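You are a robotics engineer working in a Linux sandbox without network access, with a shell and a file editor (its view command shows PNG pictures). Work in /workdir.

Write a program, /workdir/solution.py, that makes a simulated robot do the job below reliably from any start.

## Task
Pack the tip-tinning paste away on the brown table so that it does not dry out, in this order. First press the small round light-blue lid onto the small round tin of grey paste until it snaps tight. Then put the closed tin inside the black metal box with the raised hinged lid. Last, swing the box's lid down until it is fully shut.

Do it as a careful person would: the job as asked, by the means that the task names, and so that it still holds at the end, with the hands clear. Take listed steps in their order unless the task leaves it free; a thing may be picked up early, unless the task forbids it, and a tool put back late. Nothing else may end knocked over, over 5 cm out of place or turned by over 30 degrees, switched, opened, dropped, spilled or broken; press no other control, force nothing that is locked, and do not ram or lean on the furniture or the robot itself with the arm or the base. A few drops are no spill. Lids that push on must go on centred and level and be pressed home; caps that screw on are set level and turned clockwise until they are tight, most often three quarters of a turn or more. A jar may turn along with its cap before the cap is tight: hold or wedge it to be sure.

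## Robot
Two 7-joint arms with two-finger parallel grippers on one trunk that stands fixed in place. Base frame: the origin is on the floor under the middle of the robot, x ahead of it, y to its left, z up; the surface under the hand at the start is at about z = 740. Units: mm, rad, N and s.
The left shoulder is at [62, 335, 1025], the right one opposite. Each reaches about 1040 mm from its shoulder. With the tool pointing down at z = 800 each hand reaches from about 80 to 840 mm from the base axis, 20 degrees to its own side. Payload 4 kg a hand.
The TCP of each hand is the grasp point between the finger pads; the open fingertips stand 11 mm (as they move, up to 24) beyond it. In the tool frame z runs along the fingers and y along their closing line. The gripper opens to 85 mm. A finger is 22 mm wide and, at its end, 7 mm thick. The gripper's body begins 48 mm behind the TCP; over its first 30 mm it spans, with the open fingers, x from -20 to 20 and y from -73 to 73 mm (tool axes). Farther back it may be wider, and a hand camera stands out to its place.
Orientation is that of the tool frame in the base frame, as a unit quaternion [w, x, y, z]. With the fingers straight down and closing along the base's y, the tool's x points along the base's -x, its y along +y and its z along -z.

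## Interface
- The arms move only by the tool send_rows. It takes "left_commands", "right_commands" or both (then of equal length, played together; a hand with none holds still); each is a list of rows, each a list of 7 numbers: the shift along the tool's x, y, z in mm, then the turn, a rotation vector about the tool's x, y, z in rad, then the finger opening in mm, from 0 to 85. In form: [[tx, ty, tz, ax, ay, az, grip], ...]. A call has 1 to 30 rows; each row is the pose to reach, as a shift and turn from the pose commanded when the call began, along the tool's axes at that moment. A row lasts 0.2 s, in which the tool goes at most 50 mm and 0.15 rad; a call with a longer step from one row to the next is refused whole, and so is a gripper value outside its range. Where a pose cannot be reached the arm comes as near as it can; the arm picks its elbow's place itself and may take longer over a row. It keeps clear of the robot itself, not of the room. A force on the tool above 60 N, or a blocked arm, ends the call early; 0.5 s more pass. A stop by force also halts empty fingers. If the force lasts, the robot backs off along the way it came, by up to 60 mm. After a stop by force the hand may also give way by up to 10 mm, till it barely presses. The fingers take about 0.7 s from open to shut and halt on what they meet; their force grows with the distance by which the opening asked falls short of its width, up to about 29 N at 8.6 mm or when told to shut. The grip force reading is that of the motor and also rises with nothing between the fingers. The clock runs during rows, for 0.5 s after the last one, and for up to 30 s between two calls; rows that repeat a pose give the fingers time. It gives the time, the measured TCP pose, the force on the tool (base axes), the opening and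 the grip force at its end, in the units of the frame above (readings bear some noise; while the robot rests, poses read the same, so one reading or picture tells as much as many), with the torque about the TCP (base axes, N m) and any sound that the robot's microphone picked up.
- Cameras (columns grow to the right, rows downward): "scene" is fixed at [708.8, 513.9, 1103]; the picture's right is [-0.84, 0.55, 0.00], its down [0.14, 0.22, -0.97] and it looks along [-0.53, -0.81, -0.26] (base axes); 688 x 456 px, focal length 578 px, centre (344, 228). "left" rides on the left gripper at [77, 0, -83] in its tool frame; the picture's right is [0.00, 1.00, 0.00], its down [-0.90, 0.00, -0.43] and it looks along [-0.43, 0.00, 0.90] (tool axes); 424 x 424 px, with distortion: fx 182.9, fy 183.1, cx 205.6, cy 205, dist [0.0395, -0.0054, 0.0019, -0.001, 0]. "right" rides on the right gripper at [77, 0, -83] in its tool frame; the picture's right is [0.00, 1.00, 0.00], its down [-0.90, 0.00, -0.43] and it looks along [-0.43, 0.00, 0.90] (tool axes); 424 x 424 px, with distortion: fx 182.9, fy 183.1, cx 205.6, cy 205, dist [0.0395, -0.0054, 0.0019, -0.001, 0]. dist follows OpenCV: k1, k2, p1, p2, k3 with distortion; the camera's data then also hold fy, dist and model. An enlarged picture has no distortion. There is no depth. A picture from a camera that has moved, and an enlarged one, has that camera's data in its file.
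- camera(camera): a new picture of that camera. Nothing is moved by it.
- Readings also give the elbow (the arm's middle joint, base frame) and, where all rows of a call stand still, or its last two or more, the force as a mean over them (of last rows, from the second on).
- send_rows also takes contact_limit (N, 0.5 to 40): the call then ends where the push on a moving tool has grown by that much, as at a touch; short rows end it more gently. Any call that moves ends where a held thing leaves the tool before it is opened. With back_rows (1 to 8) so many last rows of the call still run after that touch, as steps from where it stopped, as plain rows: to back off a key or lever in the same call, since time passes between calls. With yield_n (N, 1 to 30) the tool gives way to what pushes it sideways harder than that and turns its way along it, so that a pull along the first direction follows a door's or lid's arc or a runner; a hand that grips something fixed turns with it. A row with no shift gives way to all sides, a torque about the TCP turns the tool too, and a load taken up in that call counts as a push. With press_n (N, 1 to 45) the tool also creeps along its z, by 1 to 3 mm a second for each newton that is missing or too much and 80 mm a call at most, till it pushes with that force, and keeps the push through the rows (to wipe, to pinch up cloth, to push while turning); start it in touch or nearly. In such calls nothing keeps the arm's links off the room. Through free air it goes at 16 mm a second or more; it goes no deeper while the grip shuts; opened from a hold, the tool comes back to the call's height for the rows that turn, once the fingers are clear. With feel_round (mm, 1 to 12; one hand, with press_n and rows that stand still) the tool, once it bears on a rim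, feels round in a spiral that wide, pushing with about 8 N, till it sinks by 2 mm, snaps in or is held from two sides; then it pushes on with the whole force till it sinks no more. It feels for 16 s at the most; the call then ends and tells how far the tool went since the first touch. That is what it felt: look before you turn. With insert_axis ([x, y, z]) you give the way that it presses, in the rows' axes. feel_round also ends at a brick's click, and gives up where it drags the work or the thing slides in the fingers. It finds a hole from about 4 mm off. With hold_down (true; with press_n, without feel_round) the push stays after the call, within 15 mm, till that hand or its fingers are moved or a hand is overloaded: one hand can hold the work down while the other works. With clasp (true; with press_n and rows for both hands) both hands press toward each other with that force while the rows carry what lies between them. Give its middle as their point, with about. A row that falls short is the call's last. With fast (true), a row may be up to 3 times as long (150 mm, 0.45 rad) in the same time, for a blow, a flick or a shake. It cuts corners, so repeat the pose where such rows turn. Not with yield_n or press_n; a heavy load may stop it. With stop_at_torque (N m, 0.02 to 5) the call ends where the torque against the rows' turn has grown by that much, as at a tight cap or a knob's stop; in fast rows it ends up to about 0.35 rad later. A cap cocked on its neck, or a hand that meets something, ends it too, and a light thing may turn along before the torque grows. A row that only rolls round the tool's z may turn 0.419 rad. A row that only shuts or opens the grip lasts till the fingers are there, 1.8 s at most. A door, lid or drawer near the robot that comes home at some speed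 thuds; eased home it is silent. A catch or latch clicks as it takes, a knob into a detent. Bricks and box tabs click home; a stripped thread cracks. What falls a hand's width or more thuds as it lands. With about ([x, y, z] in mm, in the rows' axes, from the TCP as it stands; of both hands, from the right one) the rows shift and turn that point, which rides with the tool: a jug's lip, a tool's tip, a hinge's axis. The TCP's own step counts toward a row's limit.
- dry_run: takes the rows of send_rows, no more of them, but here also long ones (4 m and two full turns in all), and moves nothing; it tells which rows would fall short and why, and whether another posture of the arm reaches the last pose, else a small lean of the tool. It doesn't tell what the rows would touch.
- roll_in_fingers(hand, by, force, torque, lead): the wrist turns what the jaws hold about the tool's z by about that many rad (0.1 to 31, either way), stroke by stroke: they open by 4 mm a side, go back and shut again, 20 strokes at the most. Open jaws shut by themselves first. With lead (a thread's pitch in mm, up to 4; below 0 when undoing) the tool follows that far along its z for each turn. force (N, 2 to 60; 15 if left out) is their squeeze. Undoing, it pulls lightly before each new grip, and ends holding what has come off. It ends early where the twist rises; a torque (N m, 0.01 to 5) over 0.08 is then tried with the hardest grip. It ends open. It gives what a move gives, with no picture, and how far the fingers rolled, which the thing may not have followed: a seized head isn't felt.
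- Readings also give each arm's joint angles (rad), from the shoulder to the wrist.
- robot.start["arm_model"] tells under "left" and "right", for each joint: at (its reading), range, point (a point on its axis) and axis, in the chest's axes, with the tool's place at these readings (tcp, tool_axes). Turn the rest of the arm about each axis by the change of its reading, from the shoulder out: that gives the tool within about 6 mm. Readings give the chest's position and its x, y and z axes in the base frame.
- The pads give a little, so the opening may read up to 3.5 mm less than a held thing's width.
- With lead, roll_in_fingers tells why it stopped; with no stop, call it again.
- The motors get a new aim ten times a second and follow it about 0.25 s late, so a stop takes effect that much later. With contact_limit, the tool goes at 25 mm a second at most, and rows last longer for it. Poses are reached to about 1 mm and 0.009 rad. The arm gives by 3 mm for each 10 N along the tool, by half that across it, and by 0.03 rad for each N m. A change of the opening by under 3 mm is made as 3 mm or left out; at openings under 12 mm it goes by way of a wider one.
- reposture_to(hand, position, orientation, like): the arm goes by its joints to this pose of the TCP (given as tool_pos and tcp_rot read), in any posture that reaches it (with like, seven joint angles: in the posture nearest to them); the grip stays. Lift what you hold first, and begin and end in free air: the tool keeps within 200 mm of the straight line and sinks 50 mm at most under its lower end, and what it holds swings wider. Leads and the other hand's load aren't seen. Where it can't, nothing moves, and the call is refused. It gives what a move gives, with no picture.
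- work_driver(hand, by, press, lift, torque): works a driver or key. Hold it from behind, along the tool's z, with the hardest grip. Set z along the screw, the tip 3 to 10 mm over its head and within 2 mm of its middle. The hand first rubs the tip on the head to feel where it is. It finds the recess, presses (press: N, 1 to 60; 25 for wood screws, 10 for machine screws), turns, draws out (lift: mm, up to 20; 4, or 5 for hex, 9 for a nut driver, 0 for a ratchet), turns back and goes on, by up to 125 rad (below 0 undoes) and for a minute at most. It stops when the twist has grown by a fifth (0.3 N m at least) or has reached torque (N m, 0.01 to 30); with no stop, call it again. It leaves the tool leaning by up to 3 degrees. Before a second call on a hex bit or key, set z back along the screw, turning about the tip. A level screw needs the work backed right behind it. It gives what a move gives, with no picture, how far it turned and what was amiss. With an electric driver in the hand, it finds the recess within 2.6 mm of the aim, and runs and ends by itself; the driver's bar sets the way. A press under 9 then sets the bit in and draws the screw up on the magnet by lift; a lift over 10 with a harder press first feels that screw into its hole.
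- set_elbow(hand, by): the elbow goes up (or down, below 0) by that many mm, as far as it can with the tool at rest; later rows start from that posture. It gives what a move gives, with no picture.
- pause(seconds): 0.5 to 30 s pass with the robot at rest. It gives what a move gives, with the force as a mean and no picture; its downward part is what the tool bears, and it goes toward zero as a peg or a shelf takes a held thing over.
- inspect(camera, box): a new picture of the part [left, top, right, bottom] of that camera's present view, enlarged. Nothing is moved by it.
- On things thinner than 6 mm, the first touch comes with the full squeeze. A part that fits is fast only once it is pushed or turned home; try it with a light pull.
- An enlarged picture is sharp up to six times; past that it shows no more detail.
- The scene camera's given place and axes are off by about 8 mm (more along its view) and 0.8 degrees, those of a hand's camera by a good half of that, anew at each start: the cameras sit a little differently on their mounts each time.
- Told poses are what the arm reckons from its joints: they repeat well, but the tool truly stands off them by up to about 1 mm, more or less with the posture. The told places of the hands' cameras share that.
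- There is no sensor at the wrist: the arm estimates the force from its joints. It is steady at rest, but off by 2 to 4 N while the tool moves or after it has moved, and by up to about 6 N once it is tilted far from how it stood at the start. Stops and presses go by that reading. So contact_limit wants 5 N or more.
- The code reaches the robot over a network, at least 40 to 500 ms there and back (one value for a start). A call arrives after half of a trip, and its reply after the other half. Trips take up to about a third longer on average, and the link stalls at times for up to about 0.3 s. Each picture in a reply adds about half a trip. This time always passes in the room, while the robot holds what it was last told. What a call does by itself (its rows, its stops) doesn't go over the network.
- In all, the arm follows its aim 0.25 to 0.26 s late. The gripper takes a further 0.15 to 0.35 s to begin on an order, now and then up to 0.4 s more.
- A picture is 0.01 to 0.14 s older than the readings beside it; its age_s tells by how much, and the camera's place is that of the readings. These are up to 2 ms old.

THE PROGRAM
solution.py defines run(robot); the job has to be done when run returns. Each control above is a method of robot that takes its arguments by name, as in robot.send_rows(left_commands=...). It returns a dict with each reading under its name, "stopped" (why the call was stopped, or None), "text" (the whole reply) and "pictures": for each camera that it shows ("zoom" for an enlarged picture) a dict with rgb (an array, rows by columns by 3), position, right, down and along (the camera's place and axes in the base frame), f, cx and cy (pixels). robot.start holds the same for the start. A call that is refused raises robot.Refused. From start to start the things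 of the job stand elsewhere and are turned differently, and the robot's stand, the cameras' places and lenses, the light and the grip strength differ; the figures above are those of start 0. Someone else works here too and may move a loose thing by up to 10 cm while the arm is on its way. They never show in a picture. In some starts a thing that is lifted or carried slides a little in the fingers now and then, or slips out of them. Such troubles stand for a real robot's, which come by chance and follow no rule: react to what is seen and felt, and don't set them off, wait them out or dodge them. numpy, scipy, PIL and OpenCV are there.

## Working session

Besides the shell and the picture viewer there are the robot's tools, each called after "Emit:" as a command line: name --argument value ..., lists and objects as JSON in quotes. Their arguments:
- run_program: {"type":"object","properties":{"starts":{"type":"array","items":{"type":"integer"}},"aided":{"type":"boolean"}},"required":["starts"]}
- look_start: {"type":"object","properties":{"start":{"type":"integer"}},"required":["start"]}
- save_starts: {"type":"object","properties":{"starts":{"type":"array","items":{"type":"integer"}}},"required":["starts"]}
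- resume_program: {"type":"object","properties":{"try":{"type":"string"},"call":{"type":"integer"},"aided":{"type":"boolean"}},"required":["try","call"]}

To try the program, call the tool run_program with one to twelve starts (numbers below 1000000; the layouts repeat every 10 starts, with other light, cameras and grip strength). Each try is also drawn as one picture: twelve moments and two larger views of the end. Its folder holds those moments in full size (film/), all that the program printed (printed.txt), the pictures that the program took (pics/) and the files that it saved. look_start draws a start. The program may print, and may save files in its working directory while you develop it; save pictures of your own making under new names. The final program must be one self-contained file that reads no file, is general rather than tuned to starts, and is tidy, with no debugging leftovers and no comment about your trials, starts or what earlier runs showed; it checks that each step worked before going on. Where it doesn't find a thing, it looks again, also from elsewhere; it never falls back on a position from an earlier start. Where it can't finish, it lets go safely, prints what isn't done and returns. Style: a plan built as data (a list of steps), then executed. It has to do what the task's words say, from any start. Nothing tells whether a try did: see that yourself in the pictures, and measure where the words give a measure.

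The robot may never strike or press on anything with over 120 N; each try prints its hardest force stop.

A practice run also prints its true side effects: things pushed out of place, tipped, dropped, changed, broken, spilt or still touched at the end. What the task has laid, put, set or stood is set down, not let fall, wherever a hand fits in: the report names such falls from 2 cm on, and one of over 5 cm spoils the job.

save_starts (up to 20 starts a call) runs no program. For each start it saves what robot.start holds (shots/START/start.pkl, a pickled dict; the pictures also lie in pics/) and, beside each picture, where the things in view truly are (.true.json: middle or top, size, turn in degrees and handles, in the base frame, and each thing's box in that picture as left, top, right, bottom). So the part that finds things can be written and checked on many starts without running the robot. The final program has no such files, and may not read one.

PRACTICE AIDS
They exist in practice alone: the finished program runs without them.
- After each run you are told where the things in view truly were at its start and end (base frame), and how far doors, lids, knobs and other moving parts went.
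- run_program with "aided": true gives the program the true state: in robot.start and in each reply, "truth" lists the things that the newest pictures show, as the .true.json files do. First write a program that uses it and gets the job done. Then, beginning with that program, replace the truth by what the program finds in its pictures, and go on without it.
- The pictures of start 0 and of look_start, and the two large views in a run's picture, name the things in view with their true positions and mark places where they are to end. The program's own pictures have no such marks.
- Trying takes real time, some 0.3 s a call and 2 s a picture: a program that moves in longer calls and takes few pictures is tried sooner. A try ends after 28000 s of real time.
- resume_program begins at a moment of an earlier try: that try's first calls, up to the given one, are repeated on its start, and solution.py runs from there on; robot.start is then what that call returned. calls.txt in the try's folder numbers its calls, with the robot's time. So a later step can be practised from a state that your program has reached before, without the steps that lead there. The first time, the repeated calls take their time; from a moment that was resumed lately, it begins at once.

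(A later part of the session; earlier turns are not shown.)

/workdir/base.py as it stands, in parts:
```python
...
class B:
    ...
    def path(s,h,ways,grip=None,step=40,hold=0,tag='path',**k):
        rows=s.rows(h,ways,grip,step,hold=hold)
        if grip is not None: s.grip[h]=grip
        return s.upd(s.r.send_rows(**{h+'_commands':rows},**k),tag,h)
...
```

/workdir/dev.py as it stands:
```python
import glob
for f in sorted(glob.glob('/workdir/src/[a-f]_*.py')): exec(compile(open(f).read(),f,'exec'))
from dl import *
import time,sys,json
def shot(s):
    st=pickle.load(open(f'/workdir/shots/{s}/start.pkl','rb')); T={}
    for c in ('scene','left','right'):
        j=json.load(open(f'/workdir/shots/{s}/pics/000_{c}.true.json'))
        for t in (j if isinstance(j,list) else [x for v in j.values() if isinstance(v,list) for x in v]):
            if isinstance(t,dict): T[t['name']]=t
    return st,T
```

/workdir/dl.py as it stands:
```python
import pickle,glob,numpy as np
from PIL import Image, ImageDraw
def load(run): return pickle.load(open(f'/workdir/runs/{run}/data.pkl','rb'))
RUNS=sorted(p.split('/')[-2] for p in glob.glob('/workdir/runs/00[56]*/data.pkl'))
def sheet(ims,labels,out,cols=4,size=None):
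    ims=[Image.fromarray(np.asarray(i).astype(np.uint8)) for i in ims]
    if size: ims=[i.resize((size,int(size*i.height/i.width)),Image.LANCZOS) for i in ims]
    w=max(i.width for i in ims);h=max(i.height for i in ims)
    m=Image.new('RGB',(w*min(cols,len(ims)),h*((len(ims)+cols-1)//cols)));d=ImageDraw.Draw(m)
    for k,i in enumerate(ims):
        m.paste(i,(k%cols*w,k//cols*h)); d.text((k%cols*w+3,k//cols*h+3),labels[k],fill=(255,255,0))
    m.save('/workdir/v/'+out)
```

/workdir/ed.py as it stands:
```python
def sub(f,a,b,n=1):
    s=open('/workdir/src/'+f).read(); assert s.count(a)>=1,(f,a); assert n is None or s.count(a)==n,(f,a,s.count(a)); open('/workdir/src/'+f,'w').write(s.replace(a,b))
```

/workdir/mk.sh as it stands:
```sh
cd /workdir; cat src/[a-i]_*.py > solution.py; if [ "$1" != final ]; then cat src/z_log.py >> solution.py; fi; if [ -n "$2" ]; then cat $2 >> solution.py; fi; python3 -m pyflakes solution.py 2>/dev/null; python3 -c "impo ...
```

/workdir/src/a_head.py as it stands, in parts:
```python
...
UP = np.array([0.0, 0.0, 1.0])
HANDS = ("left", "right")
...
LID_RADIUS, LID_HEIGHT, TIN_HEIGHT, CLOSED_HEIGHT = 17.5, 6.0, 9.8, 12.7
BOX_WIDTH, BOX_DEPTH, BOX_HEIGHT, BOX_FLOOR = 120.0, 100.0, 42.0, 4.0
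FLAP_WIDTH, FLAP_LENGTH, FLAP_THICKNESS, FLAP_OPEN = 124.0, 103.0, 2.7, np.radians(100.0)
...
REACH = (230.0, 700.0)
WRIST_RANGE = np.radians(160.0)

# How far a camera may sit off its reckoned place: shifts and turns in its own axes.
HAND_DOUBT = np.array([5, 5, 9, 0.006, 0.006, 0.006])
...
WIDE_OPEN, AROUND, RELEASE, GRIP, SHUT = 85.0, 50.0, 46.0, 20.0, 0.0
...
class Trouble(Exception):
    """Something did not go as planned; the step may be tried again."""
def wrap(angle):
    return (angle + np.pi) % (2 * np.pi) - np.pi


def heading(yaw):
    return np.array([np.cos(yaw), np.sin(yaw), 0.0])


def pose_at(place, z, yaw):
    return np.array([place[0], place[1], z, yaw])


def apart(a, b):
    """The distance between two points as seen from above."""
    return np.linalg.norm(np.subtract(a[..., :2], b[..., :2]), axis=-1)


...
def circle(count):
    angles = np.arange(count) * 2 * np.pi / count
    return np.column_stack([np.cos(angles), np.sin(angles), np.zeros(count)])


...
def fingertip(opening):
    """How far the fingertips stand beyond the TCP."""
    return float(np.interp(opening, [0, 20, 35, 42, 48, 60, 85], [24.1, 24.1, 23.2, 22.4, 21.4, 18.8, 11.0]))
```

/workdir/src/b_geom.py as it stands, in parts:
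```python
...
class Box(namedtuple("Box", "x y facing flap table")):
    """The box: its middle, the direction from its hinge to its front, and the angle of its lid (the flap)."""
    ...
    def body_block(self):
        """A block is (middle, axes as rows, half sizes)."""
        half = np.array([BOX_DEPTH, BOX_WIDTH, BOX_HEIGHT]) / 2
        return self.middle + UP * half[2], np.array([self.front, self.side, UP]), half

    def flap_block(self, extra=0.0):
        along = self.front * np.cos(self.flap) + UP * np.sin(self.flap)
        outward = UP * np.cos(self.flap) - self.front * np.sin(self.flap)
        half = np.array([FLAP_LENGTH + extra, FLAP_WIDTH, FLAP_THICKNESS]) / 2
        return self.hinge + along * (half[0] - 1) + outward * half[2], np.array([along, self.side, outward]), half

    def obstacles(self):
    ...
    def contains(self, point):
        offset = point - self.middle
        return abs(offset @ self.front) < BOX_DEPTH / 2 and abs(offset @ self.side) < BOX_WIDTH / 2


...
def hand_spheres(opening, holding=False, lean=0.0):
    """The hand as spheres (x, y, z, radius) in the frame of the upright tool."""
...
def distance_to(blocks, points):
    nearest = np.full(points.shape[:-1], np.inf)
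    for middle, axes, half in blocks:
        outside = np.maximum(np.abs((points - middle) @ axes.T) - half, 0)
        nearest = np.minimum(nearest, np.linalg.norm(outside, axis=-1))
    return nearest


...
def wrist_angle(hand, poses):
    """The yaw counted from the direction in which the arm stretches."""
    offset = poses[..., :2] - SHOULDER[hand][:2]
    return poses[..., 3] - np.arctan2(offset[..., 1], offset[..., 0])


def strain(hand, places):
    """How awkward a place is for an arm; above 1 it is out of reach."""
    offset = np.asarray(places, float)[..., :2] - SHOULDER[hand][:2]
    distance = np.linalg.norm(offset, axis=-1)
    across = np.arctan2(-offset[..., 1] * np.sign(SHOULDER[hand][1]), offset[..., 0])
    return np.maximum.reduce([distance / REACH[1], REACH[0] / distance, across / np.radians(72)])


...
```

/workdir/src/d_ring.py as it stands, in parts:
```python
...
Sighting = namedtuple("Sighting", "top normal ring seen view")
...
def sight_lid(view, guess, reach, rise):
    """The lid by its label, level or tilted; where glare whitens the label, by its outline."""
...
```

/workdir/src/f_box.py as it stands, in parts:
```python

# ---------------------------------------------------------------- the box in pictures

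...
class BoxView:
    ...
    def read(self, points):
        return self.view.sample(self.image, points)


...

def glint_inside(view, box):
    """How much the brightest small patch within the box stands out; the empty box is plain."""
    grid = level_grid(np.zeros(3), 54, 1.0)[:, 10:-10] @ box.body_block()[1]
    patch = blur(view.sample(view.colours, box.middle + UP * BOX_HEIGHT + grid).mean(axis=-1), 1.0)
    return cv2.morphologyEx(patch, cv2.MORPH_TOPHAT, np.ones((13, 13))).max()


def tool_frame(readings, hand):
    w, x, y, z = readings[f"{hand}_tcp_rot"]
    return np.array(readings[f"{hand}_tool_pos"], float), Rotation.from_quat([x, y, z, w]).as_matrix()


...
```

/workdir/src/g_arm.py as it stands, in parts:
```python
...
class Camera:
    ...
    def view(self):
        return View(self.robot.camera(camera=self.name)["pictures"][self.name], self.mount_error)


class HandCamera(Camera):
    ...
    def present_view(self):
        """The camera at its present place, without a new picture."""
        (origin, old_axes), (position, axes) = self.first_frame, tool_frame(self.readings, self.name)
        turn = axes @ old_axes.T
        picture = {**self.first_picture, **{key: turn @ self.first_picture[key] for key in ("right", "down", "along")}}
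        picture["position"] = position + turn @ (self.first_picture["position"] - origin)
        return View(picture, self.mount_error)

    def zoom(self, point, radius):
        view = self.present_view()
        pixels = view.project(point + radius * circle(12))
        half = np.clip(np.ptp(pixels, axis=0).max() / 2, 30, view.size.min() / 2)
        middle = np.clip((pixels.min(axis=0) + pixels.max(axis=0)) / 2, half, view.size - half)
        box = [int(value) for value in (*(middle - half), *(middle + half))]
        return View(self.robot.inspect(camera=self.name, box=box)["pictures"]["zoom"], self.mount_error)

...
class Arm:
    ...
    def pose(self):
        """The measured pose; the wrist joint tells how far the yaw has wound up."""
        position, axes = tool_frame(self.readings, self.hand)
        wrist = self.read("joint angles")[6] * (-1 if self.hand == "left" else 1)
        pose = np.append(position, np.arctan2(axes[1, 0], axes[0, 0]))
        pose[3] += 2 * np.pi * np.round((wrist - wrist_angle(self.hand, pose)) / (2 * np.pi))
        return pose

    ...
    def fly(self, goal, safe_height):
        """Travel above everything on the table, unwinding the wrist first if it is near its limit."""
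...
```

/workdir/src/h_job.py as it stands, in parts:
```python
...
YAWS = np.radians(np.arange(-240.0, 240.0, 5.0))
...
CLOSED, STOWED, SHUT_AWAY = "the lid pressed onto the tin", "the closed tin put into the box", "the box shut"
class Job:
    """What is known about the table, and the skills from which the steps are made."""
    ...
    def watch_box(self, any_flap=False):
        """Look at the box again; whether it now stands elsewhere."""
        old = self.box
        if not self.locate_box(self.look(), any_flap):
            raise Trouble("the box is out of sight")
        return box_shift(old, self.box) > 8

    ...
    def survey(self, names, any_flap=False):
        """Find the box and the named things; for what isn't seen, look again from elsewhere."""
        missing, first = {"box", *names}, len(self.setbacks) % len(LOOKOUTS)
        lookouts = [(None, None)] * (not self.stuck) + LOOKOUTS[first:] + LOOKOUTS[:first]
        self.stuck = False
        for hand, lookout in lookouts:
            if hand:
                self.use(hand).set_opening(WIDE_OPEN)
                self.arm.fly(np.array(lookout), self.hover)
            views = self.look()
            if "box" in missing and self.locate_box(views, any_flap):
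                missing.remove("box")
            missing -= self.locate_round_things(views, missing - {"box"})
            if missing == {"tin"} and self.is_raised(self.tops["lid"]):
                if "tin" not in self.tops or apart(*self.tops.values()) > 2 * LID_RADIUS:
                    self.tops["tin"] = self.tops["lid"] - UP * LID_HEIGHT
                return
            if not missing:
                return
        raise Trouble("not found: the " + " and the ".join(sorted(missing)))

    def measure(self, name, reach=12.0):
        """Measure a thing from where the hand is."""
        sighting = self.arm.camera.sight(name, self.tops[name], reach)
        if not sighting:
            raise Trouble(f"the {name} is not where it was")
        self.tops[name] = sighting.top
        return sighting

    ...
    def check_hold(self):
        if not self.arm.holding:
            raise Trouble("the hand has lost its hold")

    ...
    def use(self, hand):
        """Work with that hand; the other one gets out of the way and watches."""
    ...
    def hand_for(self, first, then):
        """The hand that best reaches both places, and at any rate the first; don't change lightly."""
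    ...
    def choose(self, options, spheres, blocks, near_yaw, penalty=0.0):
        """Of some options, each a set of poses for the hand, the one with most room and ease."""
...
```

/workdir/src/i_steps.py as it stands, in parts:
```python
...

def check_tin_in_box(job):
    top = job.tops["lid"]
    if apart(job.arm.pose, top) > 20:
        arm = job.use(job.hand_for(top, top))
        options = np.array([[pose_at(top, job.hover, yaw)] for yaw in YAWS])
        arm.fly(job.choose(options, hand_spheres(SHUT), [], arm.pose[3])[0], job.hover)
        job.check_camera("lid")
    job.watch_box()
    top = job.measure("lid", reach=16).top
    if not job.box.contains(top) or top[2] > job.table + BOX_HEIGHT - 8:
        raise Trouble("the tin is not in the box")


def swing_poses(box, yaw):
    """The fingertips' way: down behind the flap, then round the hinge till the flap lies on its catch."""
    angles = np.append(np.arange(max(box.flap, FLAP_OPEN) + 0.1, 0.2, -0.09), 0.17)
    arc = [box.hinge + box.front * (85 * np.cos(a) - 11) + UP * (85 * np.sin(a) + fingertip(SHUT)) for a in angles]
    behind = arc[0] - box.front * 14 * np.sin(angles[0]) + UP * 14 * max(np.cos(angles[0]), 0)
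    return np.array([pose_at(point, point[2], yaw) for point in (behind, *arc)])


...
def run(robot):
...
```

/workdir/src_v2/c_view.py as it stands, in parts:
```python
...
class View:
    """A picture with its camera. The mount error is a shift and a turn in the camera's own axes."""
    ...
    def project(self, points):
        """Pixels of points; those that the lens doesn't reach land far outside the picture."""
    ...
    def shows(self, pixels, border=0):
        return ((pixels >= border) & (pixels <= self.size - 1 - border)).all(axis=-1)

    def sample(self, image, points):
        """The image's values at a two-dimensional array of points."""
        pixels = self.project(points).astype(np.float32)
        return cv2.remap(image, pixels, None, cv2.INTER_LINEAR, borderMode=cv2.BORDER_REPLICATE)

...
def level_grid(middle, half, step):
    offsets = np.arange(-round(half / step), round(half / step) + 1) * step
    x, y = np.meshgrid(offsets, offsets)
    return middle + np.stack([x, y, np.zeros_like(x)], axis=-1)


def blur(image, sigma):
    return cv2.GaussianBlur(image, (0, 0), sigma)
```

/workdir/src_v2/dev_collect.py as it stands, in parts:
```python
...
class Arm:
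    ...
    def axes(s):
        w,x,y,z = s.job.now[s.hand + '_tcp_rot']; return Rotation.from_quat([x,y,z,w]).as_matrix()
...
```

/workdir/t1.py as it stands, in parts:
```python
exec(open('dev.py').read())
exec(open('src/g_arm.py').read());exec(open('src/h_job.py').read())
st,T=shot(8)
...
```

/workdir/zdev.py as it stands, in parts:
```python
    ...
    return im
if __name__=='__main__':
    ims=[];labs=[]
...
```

```bash
cd /workdir && cat > /tmp/gl.py <<'E'
import os; os.chdir('/workdir'); import sys; sys.path.insert(0,'/workdir')
exec(open('dev.py').read())
for d in sorted(glob.glob('runs/014*')):
    for tag,pic,err,b in pickle.load(open(d+'/peek.pkl','rb')):
        box=Box(*b); view=View(pic,err); out=[]
        grid = level_grid(np.zeros(3), 52, 1.0)[:, 10:-10] @ box.body_block()[1]
        patch = view.sample(view.colours, box.middle + UP * 12 + grid)
        g = blur(patch.mean(axis=-1), 1.0)
        for k in (13,19,27):
            out.append(round(float(cv2.morphologyEx(g, cv2.MORPH_TOPHAT, np.ones((k, k))).max()),2))
        for k in (15,25):
            el=cv2.getStructuringElement(cv2.MORPH_ELLIPSE,(k,k))
            out.append(round(float(cv2.morphologyEx(g, cv2.MORPH_TOPHAT, el).max()),2))
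        # step within the floor only
        grid = level_grid(np.zeros(3), 54, 1.0)[:, 10:-10] @ box.body_block()[1]
        g = blur(view.sample(view.colours, box.middle + UP * 4 + grid).mean(axis=-1), 0.7)
        out.append(round(float(cv2.morphologyEx(g, cv2.MORPH_GRADIENT, np.ones((5,5))).max()),2))
        # brightest against the floor's own bright share
        out.append(round(float(g.max()-np.percentile(g,85)),2))
        print(d[-3:],tag.ljust(8),out)
E
python3 /tmp/gl.py
```

```text
110 empty    [0.28, 0.29, 0.31, 0.27, 0.28, 0.46, 0.14]
110 dropped  [0.32, 0.6, 0.91, 0.15, 0.23, 1.06, 0.69]
111 empty    [0.24, 0.34, 0.37, 0.2, 0.35, 0.56, 0.3]
111 dropped  [0.58, 1.06, 1.36, 0.26, 0.49, 1.54, 1.01]
112 empty    [0.14, 0.14, 0.16, 0.11, 0.13, 0.24, 0.14]
112 dropped  [1.12, 1.16, 1.16, 1.12, 1.16, 1.17, 0.7]
113 empty    [0.25, 0.25, 0.3, 0.21, 0.22, 0.55, 0.13]
113 dropped  [0.32, 0.33, 0.33, 0.27, 0.29, 0.42, 0.11]
114 dropped  [0.12, 0.13, 0.16, 0.11, 0.13, 0.56, 0.14]
115 empty    [0.1, 0.14, 0.21, 0.08, 0.15, 0.82, 0.13]
115 dropped  [0.09, 0.14, 0.2, 0.09, 0.15, 0.59, 0.15]
116 empty    [0.28, 0.29, 0.32, 0.19, 0.26, 0.71, 0.15]
116 dropped  [0.26, 0.34, 0.41, 0.16, 0.28, 0.44, 0.18]
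117 dropped  [0.73, 0.79, 0.8, 0.72, 0.79, 0.88, 0.19]
118 empty    [0.12, 0.21, 0.29, 0.13, 0.25, 0.44, 0.17]
118 dropped  [0.16, 0.2, 0.37, 0.15, 0.2, 0.45, 0.21]
119 empty    [0.25, 0.28, 0.29, 0.15, 0.22, 0.68, 0.13]
119 dropped  [1.25, 1.36, 1.62, 1.25, 1.38, 1.38, 0.88]
```

```bash
cd /workdir && python3 - <<'E'
from ed import sub
sub('f_box.py','''def glint_inside(view, box):
    """How much the brightest small patch within the box stands out; the empty box is plain."""
    grid = level_grid(np.zeros(3), 54, 1.0)[:, 10:-10] @ box.body_block()[1]
    patch = blur(view.sample(view.colours, box.middle + UP * BOX_HEIGHT + grid).mean(axis=-1), 1.0)
    return cv2.morphologyEx(patch, cv2.MORPH_TOPHAT, np.ones((13, 13))).max()
''','''def glints_inside(view, box):
    """Whether, from straight above, a small bright patch stands out against the box's plain floor."""
    grid = level_grid(np.zeros(3), BOX_WIDTH / 2 - 8, 1.0)[:, 10:-10] @ box.body_block()[1]
    patch = blur(view.sample(view.colours, box.middle + UP * CLOSED_HEIGHT + grid).mean(axis=-1), 1.0)
    return cv2.morphologyEx(patch, cv2.MORPH_TOPHAT, np.ones((27, 27))).max() > 0.6
''')
sub('a_head.py','WRIST_RANGE = np.radians(160.0)\n','WRIST_RANGE = np.radians(160.0)\nCAMERA_OFFSET = 77.0\n')
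sub('h_job.py','''            if not missing:
                return
        raise Trouble("not found''','''            if missing == {"lid"} and CLOSED in self.done and self.tin_in_box():
                self.tops["lid"] = self.box.middle
                return
            if not missing:
                return
        raise Trouble("not found''')
sub('h_job.py','''    def measure(self, name, reach=12.0):''','''    def tin_in_box(self):
        """Look into the box from straight above, for the tin's label or, if it fell in, for its bare metal."""
        arm = self.use(self.hand_for(self.box.middle, self.box.middle))
        above = [[pose_at(self.box.middle - CAMERA_OFFSET * heading(yaw), self.hover, yaw)] for yaw in YAWS]
        arm.fly(self.choose(np.array(above), hand_spheres(SHUT), [], arm.pose[3])[0], self.hover)
        if self.watch_box():
            raise Trouble("the box has been moved")
        top = self.box.middle + UP * (BOX_FLOOR + CLOSED_HEIGHT)
        view = arm.camera.zoom(top, 85)
        lid = sight_lid(view, top, 42, 12)
        return self.box.contains(lid.top) if lid else glints_inside(view, self.box)

    def measure(self, name, reach=12.0):''')
s=open('src/i_steps.py').read()
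a=s.index('def check_tin_in_box(job):'); b=s.index('def swing_poses')
s=s[:a]+'''def check_tin_in_box(job):
    if not job.tin_in_box():
        raise Trouble("the tin is not in the box")


'''+s[b:]
open('src/i_steps.py','w').write(s)
E
cat > /tmp/gl.py <<'E'
import os; os.chdir('/workdir'); import sys; sys.path.insert(0,'/workdir')
exec(open('dev.py').read())
for d in sorted(glob.glob('runs/014*')):
    for tag,pic,err,b in pickle.load(open(d+'/peek.pkl','rb')):
        box=Box(*b); view=View(pic,err); t=time.time()
        lid=sight_lid(view, box.middle+UP*16.7, 42, 12)
        print(d[-3:],tag.ljust(8),glints_inside(view,box), lid and (lid.top.round(1), lid.seen, lid.ring.radius), round(time.time()-t,1))
E
python3 /tmp/gl.py; grep -n "== find_closed_tin\|identify\|== w" runs/014_start113/log.txt | tail -12 | cut -c1-160; grep -n "identify -> (lid" runs/014_start117/log.txt | tail -2;  ls runs/014_start113/pics/*zoom.png | tail -14
```

```text
110 empty    False None 0.2
110 dropped  True (array([ 477.9, -146.9,  759.2]), np.float64(1.0), 16.6) 0.1
111 empty    False None 0.2
111 dropped  True (array([465.1, -27.7, 758. ]), np.float64(1.0), 16.6) 0.1
112 empty    False None 0.2
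112 dropped  True None 0.2
113 empty    False None 0.2
113 dropped  False None 0.2
114 dropped  False None 0.2
115 empty    False None 0.2
115 dropped  False None 0.2
116 empty    False None 0.2
116 dropped  False None 0.2
117 dropped  True None 0.2
118 empty    False None 0.2
118 dropped  False None 0.2
119 empty    False None 0.2
119 dropped  True None 0.2
119:identify -> (None, None) [768.0, 220.0, 748.03]
120:identify -> (None, None) [706.0, 390.0, 748.03]
121:identify -> (None, None) [716.0, 184.0, 748.03]
122:identify -> (None, None) [748.0, 268.0, 748.03]
123:identify -> (None, None) [720.0, 226.0, 748.03]
124:identify -> (None, None) [696.0, 286.0, 748.03]
125:identify -> (None, None) [646.0, 506.0, 748.03]
130:identify -> (None, None) [498.0, 52.0, 748.03]
131:identify -> (None, None) [708.0, -336.0, 748.03]
132:identify -> (None, None) [718.0, 516.0, 748.03]
133:identify -> (None, None) [162.0, 26.0, 748.03]
134:identify -> (lid, S([513.78, 79.09, 721.01] r16.6 seen 0.92 tilt 0.0)) [502.0, 62.0, 748.03]
60:identify -> (lid, S([437.83, -49.79, 752.73] r13.5 seen 1.00 tilt 0.0)) [438.0, -50.0, 748.23]
116:identify -> (lid, S([757.05, -378.78, 754.85] r13.5 seen 0.81 tilt 9.9)) [770.0, -388.0, 748.03]
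runs/014_start113/pics/144_zoom.png
runs/014_start113/pics/145_zoom.png
runs/014_start113/pics/146_zoom.png
runs/014_start113/pics/147_zoom.png
runs/014_start113/pics/148_zoom.png
runs/014_start113/pics/149_zoom.png
runs/014_start113/pics/150_zoom.png
runs/014_start113/pics/151_zoom.png
runs/014_start113/pics/152_zoom.png
runs/014_start113/pics/162_zoom.png
runs/014_start113/pics/163_zoom.png
runs/014_start113/pics/164_zoom.png
runs/014_start113/pics/165_zoom.png
runs/014_start113/pics/166_zoom.png
```

```bash
cd /workdir && python3 - <<'E'
import json,glob,numpy as np
from PIL import Image
from dl import sheet
fs=sorted(glob.glob('runs/014_start113/pics/*zoom.png'))
sel=[f for f in fs if f.split('/')[-1][:3] in ('144','162','166')]
L=open('runs/014_start113/log.txt').read().split('\n')
print([l for l in L if l.startswith('identify')][-24:])
fs7=sorted(glob.glob('runs/014_start117/pics/*zoom.png'))
sel=fs[-24:]+fs7[-1:]
sheet([np.array(Image.open(f).convert('RGB')) for f in sel],[f[10:] for f in sel],'ud.png',cols=7,size=200)
E
```

```text
['identify -> (lid, S([413.88, 97.49, 752.29] r13.5 seen 1.00 tilt 0.0)) [414.0, 98.0, 748.03]', 'identify -> (None, None) [166.0, -560.0, 748.03]', 'identify -> (None, None) [622.0, -178.0, 748.03]', 'identify -> (None, None) [706.0, -560.0, 748.03]', 'identify -> (None, None) [504.0, 52.0, 748.03]', 'identify -> (None, None) [682.0, -296.0, 748.03]', 'identify -> (None, None) [676.0, -264.0, 748.03]', 'identify -> (None, None) [514.0, -278.0, 748.03]', 'identify -> (None, None) [712.0, -346.0, 748.03]', 'identify -> (None, None) [618.0, -298.0, 748.03]', 'identify -> (None, None) [500.0, 48.0, 748.03]', 'identify -> (None, None) [714.0, 34.0, 748.03]', 'identify -> (None, None) [768.0, 220.0, 748.03]', 'identify -> (None, None) [706.0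, 390.0, 748.03]', 'identify -> (None, None) [716.0, 184.0, 748.03]', 'identify -> (None, None) [748.0, 268.0, 748.03]', 'identify -> (None, None) [720.0, 226.0, 748.03]', 'identify -> (None, None) [696.0, 286.0, 748.03]', 'identify -> (None, None) [646.0, 506.0, 748.03]', 'identify -> (None, None) [498.0, 52.0, 748.03]', 'identify -> (None, None) [708.0, -336.0, 748.03]', 'identify -> (None, None) [718.0, 516.0, 748.03]', 'identify -> (None, None) [162.0, 26.0, 748.03]', 'identify -> (lid, S([513.78, 79.09, 721.01] r16.6 seen 0.92 tilt 0.0)) [502.0, 62.0, 748.03]']
```

View /workdir/v/ud.png

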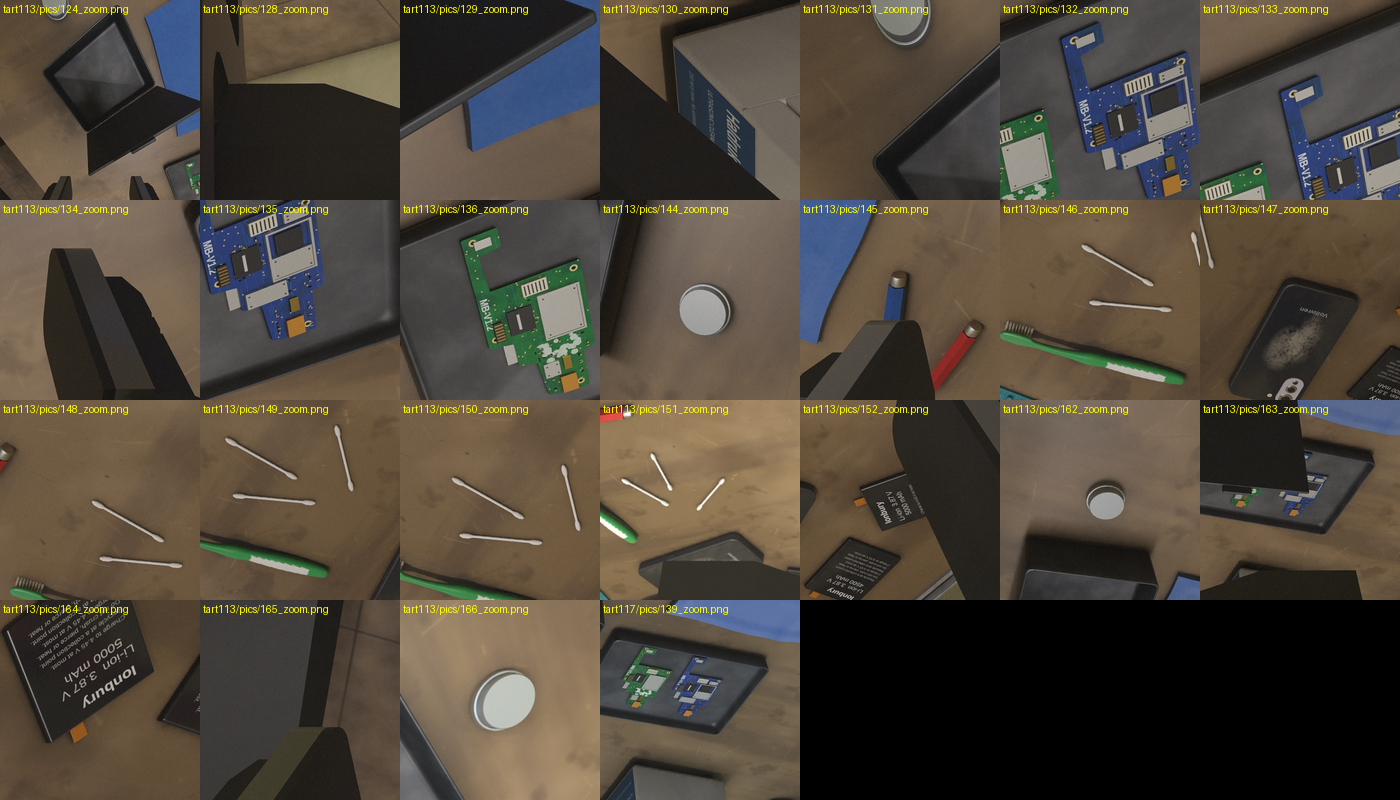

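```bash
mkdir -p /workdir/exp && cd /workdir && cat > exp/mock.py <<'E'
"""Kinematic mock with perfect (but occlusion-aware) perception, for planning dead ends."""
import os, sys, glob, pickle, io, contextlib, collections
os.environ['OMP_NUM_THREADS']='1'; os.environ['OPENBLAS_NUM_THREADS']='1'
os.chdir('/workdir')
for f in sorted(glob.glob('src/[a-i]_*.py')): exec(compile(open(f).read(), f, 'exec'))
START = pickle.load(open('shots/0/start.pkl','rb'))
for p in START['pictures'].values(): p['rgb'] = np.zeros((p['rgb'].shape[0], p['rgb'].shape[1], 1), np.uint8)
class _V(View):
    pass
W = None
def hits(blocks, eye, pts):
    hit = np.zeros(len(pts), bool)
    for m, a, h in blocks:
        o, r = (eye - m) @ a.T, (pts - eye) @ a.T + 1e-9
        meet, sp = -o / r, h / np.abs(r)
        lo, hi = (meet - sp).max(-1), (meet + sp).min(-1)
        hit |= (lo < hi) & (lo < 0.995) & (hi > 0)
    return hit
class World:
    class Refused(Exception): pass
    def __init__(s, seed, wild):
        s.rng = r = np.random.default_rng(seed); s.seed = seed
        s.origin = np.array([r.choice([430,480,530]), r.choice([50,100,150]), 740.])
        while True:
            s.box = Box(*(s.origin[:2] + [r.uniform(-110,115), r.uniform(-460,150)]), r.uniform(-np.pi,np.pi) if wild else np.radians(r.uniform(35,210)), np.radians(100), 740.)
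            s.at = {'lid': s.origin.copy(), 'tin': s.origin + [r.uniform(-150,60), r.uniform(-330,170), 0]}
            if s.legal(): break
        s.first = (s.box, {k: v.copy() for k, v in s.at.items()})
        s.closed = s.latched = False; s.held = None; s.min_gap = (99, ''); s.events = []; s.calls = 0; s.path = 0; s.bad = []
        s.start = dict(START); s.st = {}
        for h in HANDS:
            p, a = tool_frame(START, h); wr = START[f'{h}_joint angles'][6] * (-1 if h == 'left' else 1)
            yaw = np.arctan2(a[1,0], a[0,0]); yaw += 2*np.pi*np.round((wr - wrist_angle(h, np.append(p, yaw)))/(2*np.pi))
            s.st[h] = dict(p=p, a=a, yaw=yaw, w=85., g=0.)
        s.move_at = r.integers(2, 45) if r.random() < 0.5 else -1
        s.slips = sorted(r.uniform(0, 600, r.integers(1, 3))) if r.random() < 0.3 else []
    def legal(s, gap=38):
        ok = all(distance_to([s.box.body_block()], p + UP*5) > gap and distance_to([s.box.flap_block()], p + UP*100) > 12 for k, p in s.at.items() if not (k=='tin' and getattr(s,'closed',0)))
        return ok and (getattr(s,'closed',0) or apart(*s.at.values()) > 60) and all(-185 < p[0]-s.origin[0] < 130 for p in s.at.values()) and -125 < s.box.x-s.origin[0] < 130
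    def top(s, name):
        return s.at[name] + UP * (TIN_HEIGHT if name == 'tin' else CLOSED_HEIGHT if s.closed else LID_HEIGHT)
    def someone(s):
        for _ in range(50):
            k = s.rng.choice(['box','lid','tin']); d = heading(s.rng.uniform(0, 7)) * s.rng.uniform(30, 100)
            old = s.box, {k: v.copy() for k, v in s.at.items()}
            if s.held or s.box.contains(s.at['lid']) or (k == 'tin' and s.closed) or s.box.flap < 1.7: 
                if k != 'box' or s.box.contains(s.at['lid']) or s.box.flap < 1.7: continue
            if k == 'box': s.box = s.box._replace(x=s.box.x+d[0], y=s.box.y+d[1])
            elif any(np.linalg.norm(t['p'] - s.at[k]) < 120 for t in s.st.values()) or apart(*s.at.values()) < 30 and not s.closed: continue
            else: s.at[k] = s.at[k] + d
            if s.legal(28) and min(s.gap(h) for h in HANDS) > 40: s.events.append(f'moved {k}'); return
            s.box, s.at = old
    def blocks(s): return [s.box.flap_block()] + s.box.obstacles()[1:]
    def spheres(s, h):
        t = s.st[h]; own = hand_spheres(t['w'], holding=bool(s.held and s.held[0]==h and t['a'][2,2] < -0.99))
        return t['p'] + own[:, :3] @ t['a'].T, own[:, 3]
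    def gap(s, h):
        c, r = s.spheres(h); return (distance_to(s.blocks(), c) - r).min()
    def ground(s, p): return 740 + (BOX_FLOOR if s.box.contains(p) else 0)
    def send_rows(s, contact_limit=None, press_n=None, **kw):
        (key, rows), = kw.items(); h = key.split('_')[0]; t = s.st[h]; s.calls += 1
        if s.calls > 1500: raise RuntimeError('endless')
        if s.calls == s.move_at: s.someone()
        p0, a0, stopped, heard = t['p'], t['a'], None, ''
        assert 1 <= len(rows) <= 30
        for row in rows:
            goal, ga = p0 + a0 @ row[:3], a0 @ Rotation.from_rotvec(row[3:6]).as_matrix()
            turn = Rotation.from_matrix(t['a'].T @ ga).as_rotvec()
            if np.linalg.norm(goal - t['p']) > 50 or np.linalg.norm(turn) > 0.15: raise s.Refused('step too long')
            n = int(np.linalg.norm(goal - t['p']) / 8) + 1; pa, aa = t['p'], t['a']
            for k in range(1, n + 1):
                p, a = pa + (goal - pa) * k / n, aa @ Rotation.from_rotvec(turn * k / n).as_matrix()
                lean = np.arccos(min(1, -a[2,2])); tip = p + a[:,2] * fingertip(t['w'])
                low = s.ground(tip) + fingertip(t['w']) * np.cos(lean) + 11 * np.sin(lean)
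                mine = s.held and s.held[0] == h
                if mine:
                    under = s.ground(p)
                    if s.held[1] == 'lid' and not s.closed and apart(p, s.at['tin']) < 2: under += TIN_HEIGHT - 2
                    low = max(low, under + s.held[2][2]) if lean < 0.1 else low
                if t['w'] < 5 and s.box.contains(tip) and s.box.flap < 0.3: low = 740 + BOX_HEIGHT + FLAP_THICKNESS + 24.1
                if p[2] < low - 0.01:
                    if not contact_limit and p[2] < low - 1: s.bad.append('rammed down')
                    p = np.append(p[:2], low); stopped = 'touch' if contact_limit else None
                if mine: s.path += np.linalg.norm(p - t['p'])
                t['yaw'] += wrap(np.arctan2(a[1,0], a[0,0]) - t['yaw']); t['p'], t['a'] = p, a
                if mine:
                    s.at[s.held[1]] = p - s.held[2] * (lean > 0.1, lean > 0.1, 1)
                    if s.slips and s.path > s.slips[0] and abs(distance_to(s.box.obstacles()[1:], np.append(p[:2], 760))) > 19 and (s.closed or apart(p, s.at['tin']) > 36):
                        s.slips.pop(0); s.events.append('slip'); s.at[s.held[1]][2] = s.ground(p); s.held = None; t['w'], t['g'] = 20., 0.; stopped = 'the held thing left the tool'
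                if t['w'] < 5:
                    rel = tip - s.box.hinge; ang = np.arctan2(rel[2], rel @ s.box.front + 11)
                    if np.hypot(rel[2], rel @ s.box.front) < 100 and abs(rel @ s.box.side) < 60 and -0.3 < s.box.flap - ang < 0.25: s.box = s.box._replace(flap=max(min(ang, s.box.flap), 0.06))
                    if s.box.flap < 0.3: s.box = s.box._replace(flap=0.06)
                elif p[2] < 1000:
                    s.min_gap = min(s.min_gap, (s.gap(h), STEP[0]))
                    for o in ('lid', 'tin'):
                        if not (s.held and s.held[1] == o) and not (s.closed and o == 'tin'):
                            c, r = s.spheres(h); d = np.hypot(np.maximum(apart(c, s.at[o]) - 17, 0), np.maximum(c[:,2] - s.top(o)[2], 0)) - r
                            if d.min() < -2.5 and apart(tip, s.at[o]) > 22 and lean < 0.1: s.bad.append(f'knocked {o} in {STEP[0]}')
                pose = np.append(p, t['yaw'])
                if strain(h, pose) > 1.08: s.bad.append(f'strain {STEP[0]}')
                if abs(wrist_angle(h, pose)) > np.radians(168): s.bad.append(f'wrist {STEP[0]}')
                if stopped: break
            if stopped: break
            if row[6] == GRIP and not s.held and t['w'] > 36:
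                tip = t['p'] + t['a'][:,2] * 15
                name = next((o for o in ('lid','tin') if apart(tip, s.at[o]) < 8 and tip[2] < s.top(o)[2] + 12 and not (s.closed and o == 'tin')), None)
                if name: s.held = (h, name, t['p'] - s.at[name]); t['w'], t['g'] = 35., 37.
                else: t['w'], t['g'] = GRIP, 0.
            elif row[6] != GRIP:
                if s.held and s.held[0] == h:
                    o = s.held[1]; g = s.ground(s.at[o])
                    if s.at[o][2] > g + 12: s.bad.append('dropped')
                    s.at[o][2] = g; s.held = None
                t['w'], t['g'] = row[6], 0.
        if press_n and press_n > 15 and s.held and not s.closed and apart(*s.at.values()) < 2:
            s.closed, heard = True, 'snap'; s.held = (h, 'lid', t['p'] - s.at['tin']); s.at['lid'] = s.at['tin'].copy()
        if press_n and t['w'] < 5 and s.box.flap < 0.1: s.latched, heard = True, 'click'
        out = dict(stopped=stopped, heard=heard)
        for hh, t in s.st.items():
            x, y, z, w = Rotation.from_matrix(t['a']).as_quat()
            out.update({f'{hh}_tool_pos': t['p'].copy(), f'{hh}_tcp_rot': [w,x,y,z], f'{hh}_gripper_width': t['w'], f'{hh}_grasp_force': t['g'],
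                        f'{hh}_joint angles': [0]*6 + [wrist_angle(hh, np.append(t['p'], t['yaw'])) * (-1 if hh == 'left' else 1)]})
        return out
    def seen(s, view, name):
        if (s.closed and name == 'tin') or (s.held and s.held[1] == name): return 0
        pts = s.top(name) + 14 * circle(24); eye = view.position
        ok = view.shows(view.project(pts), 3) & ~hits(s.blocks(), eye, pts) & ((pts - eye) @ view.axes[2] > 0)
        for h in HANDS:
            c, r = s.spheres(h); d = pts - eye; L = np.linalg.norm(d, axis=1); d /= L[:, None]
            u = (c - eye) @ d.T; miss = np.sqrt(np.maximum(np.sum((c - eye)**2, 1)[:, None] - u**2, 0))
            far = np.linalg.norm(c - eye, axis=1) > r + 30
            ok &= ~((miss < 0.8 * r[:, None]) & (u > 0) & (u < L) & far[:, None]).any(0)
        return ok.mean()
STEP = ['']
def _sight(cam, name, guess, reach=12.0):
    v = cam.present_view(); reach = reach if cam.checked else 24
    if W.seen(v, name) >= (0.8 if name == 'lid' else 0.7) and np.abs(W.top(name) - guess)[:2].max() < reach: return Sighting(W.top(name), UP, None, 1, v)
HandCamera.sight = _sight
HandCamera.zoom = lambda cam, *a: cam.present_view()
def _mount(cam, ss, h): cam.checked = True; return ss[-1].top
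HandCamera.check_mount = _mount
Job.look = lambda job: {a.camera: a.camera.present_view() for a in job.arms.values()}
def _box(job, views, any_flap=False): job.box = W.box; return True
Job.locate_box = _box
def _round(job, views, names):
    found = set()
    for n in names:
        for cam, v in views.items():
            if W.seen(v, n) >= 0.8 and np.linalg.norm(W.top(n) - v.position) < 620: job.tops[n] = W.top(n); found.add(n)
    return found
Job.locate_round_things = _round
def _hold(job): job.check_hold(); return np.array([0, 0, job.hang - job.thickness]), 0.0
Job.watch_hold = _hold
def sight_lid(v, *a): return Sighting(W.top('lid'), UP, None, 1, v) if W.seen(v, 'lid') > 0.8 and W.box.contains(W.at['lid']) else None
def glints_inside(*a): return False
def _named(fn):
    def w(job): STEP[0] = fn.__name__; fn(job)
    return w
PLAN = [(g, [_named(f) for f in fs]) for g, fs in PLAN]
_note = Job.note_setback
def _n(job, t): W.events.append(f'{STEP[0]}: {str(t)[:40]}'); _note(job, t)
Job.note_setback = _n
_draw = Job.draw_out
def _d(job, n): W.events.append('draw ' + n); _draw(job, n)
Job.draw_out = _d
def trial(arg):
    global W
    W = World(*arg)
    try:
        with contextlib.redirect_stdout(io.StringIO()): run(W)
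    except Exception as e:
        import traceback; W.bad.append('CRASH ' + repr(e) + str([f.name for f in traceback.extract_tb(e.__traceback__)][2:]))
    ok = W.closed and W.latched and W.box.contains(W.at['lid']) and not W.held
    b, at = W.first
    rel = {k: (round((p - b.middle) @ b.front), round((p - b.middle) @ b.side)) for k, p in at.items()}
    return dict(seed=arg[0], ok=ok, gap=W.min_gap, bad=sorted(set(W.bad)), events=W.events, calls=W.calls, box=(round(b.x), round(b.y), round(np.degrees(b.facing))), at={k: p[:2].round().tolist() for k, p in at.items()}, rel=rel)
if __name__ == '__main__':
    from multiprocessing import Pool
    a, b, wild = map(int, sys.argv[1:4])
    R = Pool(os.cpu_count()).map(trial, [(k, wild) for k in range(a, b)], 1)
    pickle.dump(R, open('/tmp/mock.pkl', 'wb'))
    print('ok', sum(r['ok'] for r in R), 'of', len(R), 'clean', sum(r['ok'] and not r['bad'] and r['gap'][0] > -3.5 for r in R))
    print(collections.Counter(e for r in R for e in set(r['events'])).most_common())
    print(collections.Counter(e for r in R for e in r['bad']).most_common())
    for r in [r for r in R if not r['ok'] or r['bad'] or r['gap'][0] < -3.5][:int(sys.argv[4]) if len(sys.argv) > 4 else 15]:
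        print(r['seed'], r['ok'], round(r['gap'][0],1), r['gap'][1], r['bad'], r['box'], r['at'], r['rel'], list(collections.Counter(r['events']).items()))
E
nproc; time python3 exp/mock.py 0 24 0
```

```text
2
ok 24 of 24 clean 0
[('slip', 9), ('set_tin_into_box: the right arm the held thing left the to', 5), ('set_tin_into_box: the left arm the held thing left the too', 4), ('draw lid', 3), ('moved box', 3), ('set_tin_into_box: the other arm has to take over', 2), ('moved lid', 2), ('pick_up_lid: the hand has no room there', 1), ('pick_up_lid: the lid is not where it was', 1), ('bring_lid_to_tin: the left arm the held thing left the too', 1), ('bring_lid_to_tin: the right arm the held thing left the to', 1), ('moved tin', 1), ('pick_up_tin: the lid is not where it was', 1)]
[('wrist pick_up_lid', 23), ('wrist find_lid_and_tin', 1)]
0 True 6.1 set_tin_into_box ['wrist pick_up_lid'] (481, -335, 38) {'lid': [530.0, 100.0], 'tin': [551.0, 226.0]} {'lid': (306, 313), 'tin': (400, 400)} [('set_tin_into_box: the other arm has to take over', 1)]
1 True 6.1 set_tin_into_box ['wrist pick_up_lid'] (584, -272, 201) {'lid': [480.0, 100.0], 'tin': [395.0, -18.0]} {'lid': (-36, -385), 'tin': (85, -304)} []
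2 True 6.1 set_tin_into_box ['wrist pick_up_lid'] (454, -146, 152) {'lid': [530.0, 50.0], 'tin': [469.0, 37.0]} {'lid': (24, -209), 'tin': (72, -169)} []
3 True 6.1 set_tin_into_box ['wrist pick_up_lid'] (528, -313, 164) {'lid': [530.0, 50.0], 'tin': [404.0, -84.0]} {'lid': (101, -348), 'tin': (183, -184)} []
4 True 6.1 set_tin_into_box ['wrist pick_up_lid'] (535, 286, 49) {'lid': [530.0, 150.0], 'tin': [508.0, 8.0]} {'lid': (-106, -85), 'tin': (-228, -161)} [('draw lid', 1), ('slip', 2), ('set_tin_into_box: the left arm the held thing left the too', 2)]
5 True 2.2 pick_up_lid ['wrist pick_up_lid'] (602, 4, 85) {'lid': [530.0, 150.0], 'tin': [391.0, 12.0]} {'lid': (139, 84), 'tin': (-11, 210)} [('moved box', 1), ('pick_up_lid: the hand has no room there', 1), ('slip', 1), ('set_tin_into_box: the left arm the held thing left the too', 1)]
6 True 6.1 set_tin_into_box ['wrist pick_up_lid'] (522, -159, 154) {'lid': [480.0, 100.0], 'tin': [356.0, -204.0]} {'lid': (151, -214), 'tin': (129, 114)} [('slip', 2), ('set_tin_into_box: the right arm the held thing left the to', 2)]
7 True 6.1 set_tin_into_box ['wrist find_lid_and_tin'] (421, 141, 174) {'lid': [530.0, 100.0], 'tin': [478.0, -78.0]} {'lid': (-112, 30), 'tin': (-78, 213)} [('draw lid', 1), ('moved lid', 1), ('pick_up_lid: the lid is not where it was', 1)]
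8 True 6.1 set_tin_into_box ['wrist pick_up_lid'] (642, -216, 173) {'lid': [530.0, 50.0], 'tin': [563.0, -84.0]} {'lid': (144, -250), 'tin': (95, -120)} [('slip', 1), ('set_tin_into_box: the right arm the held thing left the to', 1)]
9 True 6.1 set_tin_into_box ['wrist pick_up_lid'] (435, 58, 171) {'lid': [480.0, 150.0], 'tin': [480.0, 278.0]} {'lid': (-31, -98), 'tin': (-11, -224)} []
10 True 6.1 set_tin_into_box ['wrist pick_up_lid'] (496, 41, 167) {'lid': [530.0, 150.0], 'tin': [554.0, 287.0]} {'lid': (-8, -114), 'tin': (0, -252)} [('slip', 2), ('bring_lid_to_tin: the left arm the held thing left the too', 1), ('moved box', 1), ('set_tin_into_box: the left arm the held thing left the too', 1)]
11 True 6.1 set_tin_into_box ['wrist pick_up_lid'] (336, -331, 201) {'lid': [430.0, 50.0], 'tin': [411.0, -96.0]} {'lid': (-224, -322), 'tin': (-154, -193)} []
12 True 6.1 set_tin_into_box ['wrist pick_up_lid'] (583, -295, 66) {'lid': [480.0, 50.0], 'tin': [403.0, -165.0]} {'lid': (274, 232), 'tin': (47, 217)} [('slip', 1), ('set_tin_into_box: the right arm the held thing left the to', 1)]
13 True 6.1 set_tin_into_box ['wrist pick_up_lid'] (558, -308, 194) {'lid': [530.0, 150.0], 'tin': [587.0, -37.0]} {'lid': (-86, -451), 'tin': (-95, -256)} [('slip', 2), ('set_tin_into_box: the right arm the held thing left the to', 1)]
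14 True 6.1 set_tin_into_box ['wrist pick_up_lid'] (521, 26, 109) {'lid': [430.0, 150.0], 'tin': [420.0, -165.0]} {'lid': (146, 46), 'tin': (-149, 156)} [('moved tin', 1), ('slip', 2), ('bring_lid_to_tin: the right arm the held thing left the to', 1), ('set_tin_into_box: the right arm the held thing left the to', 1)]
real	0m10.877s
user	0m19.843s
sys	0m0.825s
```

```bash
cd /workdir && sed -i "s/if abs(wrist_angle(h, pose)) > np.radians(168): /if abs(wrist_angle(h, pose)) > np.radians(168) and s.calls > 4: /" exp/mock.py && time python3 exp/mock.py 0 800 0 40
```

```text
ok 790 of 800 clean 781
[('slip', 242), ('moved box', 206), ('set_tin_into_box: the right arm the held thing left the to', 91), ('draw lid', 76), ('moved lid', 67), ('bring_lid_to_tin: the left arm the held thing left the too', 62), ('set_tin_into_box: the left arm the held thing left the too', 61), ('moved tin', 49), ('bring_lid_to_tin: the right arm the held thing left the to', 42), ('set_tin_into_box: the other arm has to take over', 37), ('pick_up_tin: the lid is not where it was', 34), ('pick_up_lid: the lid is not where it was', 29), ('draw tin', 22), ("pick_up_lid: the lid doesn't show from three sides", 11), ('bring_lid_to_tin: the tin is not where it was', 11), ('swing_flap: the hand has no room there', 8), ('set_tin_into_box: the hand has lost its hold', 3), ('pick_up_lid: the hand has no room there', 2), ('make_room_at_tin: the tin is not where it was', 2), ('set_tin_into_box: the hand has no room there', 2), ("pick_up_tin: the lid doesn't show from three sides", 2), ('bring_lid_to_tin: the hand has no room there', 1)]
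[]
31 True -16.1 set_tin_into_box [] (385, 100, 118) {'lid': [480.0, 150.0], 'tin': [472.0, -160.0]} {'lid': (0, -107), 'tin': (-271, 44)} [('moved box', 1)]
73 False 6.1 set_tin_into_box [] (594, -162, 176) {'lid': [530.0, 100.0], 'tin': [404.0, 241.0]} {'lid': (82, -257), 'tin': (217, -389)} [('moved box', 1), ('slip', 1), ('set_tin_into_box: the right arm the held thing left the to', 1), ('swing_flap: the hand has no room there', 19)]
79 False 6.1 set_tin_into_box [] (336, 253, 41) {'lid': [430.0, 150.0], 'tin': [298.0, -117.0]} {'lid': (3, -139), 'tin': (-273, -253)} [('moved box', 1), ('slip', 1), ('set_tin_into_box: the left arm the held thing left the too', 1), ('swing_flap: the hand has no room there', 19)]
82 False 6.1 set_tin_into_box [] (612, -177, 207) {'lid': [530.0, 150.0], 'tin': [466.0, 290.0]} {'lid': (-72, -330), 'tin': (-77, -483)} [('moved box', 1), ('set_tin_into_box: the other arm has to take over', 1), ('swing_flap: the hand has no room there', 19)]
95 True -8.0 set_tin_into_box [] (575, -222, 102) {'lid': [480.0, 100.0], 'tin': [416.0, 8.0]} {'lid': (335, 29), 'tin': (258, 110)} [('moved box', 1)]
132 False 9.7 set_tin_into_box [] (638, -284, 208) {'lid': [530.0, 50.0], 'tin': [505.0, -178.0]} {'lid': (-60, -346), 'tin': (68, -156)} [('slip', 2), ('bring_lid_to_tin: the right arm the held thing left the to', 1), ('set_tin_into_box: the right arm the held thing left the to', 1), ('pick_up_tin: the lid is not where it was', 18)]
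246 True -19.0 set_tin_into_box [] (609, 181, 58) {'lid': [530.0, 50.0], 'tin': [416.0, 216.0]} {'lid': (-153, -3), 'tin': (-74, 182)} [('slip', 2), ('bring_lid_to_tin: the left arm the held thing left the too', 1), ('moved box', 1)]
257 False 6.1 set_tin_into_box [] (643, 81, 203) {'lid': [530.0, 150.0], 'tin': [390.0, 26.0]} {'lid': (78, -108), 'tin': (255, -48)} [('swing_flap: the hand has no room there', 20)]
289 True -8.0 set_tin_into_box [] (392, -130, 70) {'lid': [480.0, 150.0], 'tin': [518.0, 59.0]} {'lid': (293, 12), 'tin': (220, -55)} [('moved box', 1)]
301 False 6.1 set_tin_into_box [] (342, -335, 37) {'lid': [430.0, 100.0], 'tin': [402.0, -81.0]} {'lid': (334, 292), 'tin': (202, 165)} [('swing_flap: the hand has no room there', 20)]
316 True -26.1 set_tin_into_box [] (527, -164, 204) {'lid': [430.0, 150.0], 'tin': [410.0, 265.0]} {'lid': (-40, -326), 'tin': (-69, -439)} [('moved box', 1)]
409 True -18.1 set_tin_into_box [] (400, -404, 188) {'lid': [430.0, 50.0], 'tin': [320.0, -253.0]} {'lid': (-90, -446), 'tin': (59, -160)} [('moved box', 1)]
448 True -7.3 set_tin_into_box [] (445, -144, 109) {'lid': [530.0, 50.0], 'tin': [422.0, 111.0]} {'lid': (156, -143), 'tin': (248, -59)} [('moved box', 1)]
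509 False 6.1 set_tin_into_box [] (633, 22, 147) {'lid': [530.0, 100.0], 'tin': [582.0, -145.0]} {'lid': (129, -9), 'tin': (-49, 167)} [('moved box', 1), ('set_tin_into_box: the other arm has to take over', 1), ('slip', 1), ('swing_flap: the hand has no room there', 19)]
613 False 6.1 set_tin_into_box [] (578, 78, 189) {'lid': [480.0, 150.0], 'tin': [338.0, -175.0]} {'lid': (85, -87), 'tin': (279, 210)} [('slip', 1), ('moved box', 1), ('swing_flap: the hand has no room there', 20)]
724 False 8.1 pick_up_tin [] (517, -16, 122) {'lid': [430.0, 50.0], 'tin': [466.0, -196.0]} {'lid': (102, 38), 'tin': (-124, 140)} [('slip', 1), ('set_tin_into_box: the right arm the held thing left the to', 1), ('pick_up_tin: the lid is not where it was', 19)]
764 True -8.0 set_tin_into_box [] (593, -32, 38) {'lid': [530.0, 150.0], 'tin': [504.0, 253.0]} {'lid': (62, 183), 'tin': (105, 280)} [('moved box', 1)]
777 False 6.1 set_tin_into_box [] (548, -31, 164) {'lid': [530.0, 100.0], 'tin': [470.0, -201.0]} {'lid': (54, -121), 'tin': (27, 185)} [('moved box', 1), ('swing_flap: the hand has no room there', 20)]
797 True -7.5 set_tin_into_box [] (573, -210, 194) {'lid': [530.0, 100.0], 'tin': [412.0, -204.0]} {'lid': (-32, -312), 'tin': (155, -44)} [('moved box', 1)]
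real	4m59.431s
user	9m43.055s
sys	0m9.188s
```

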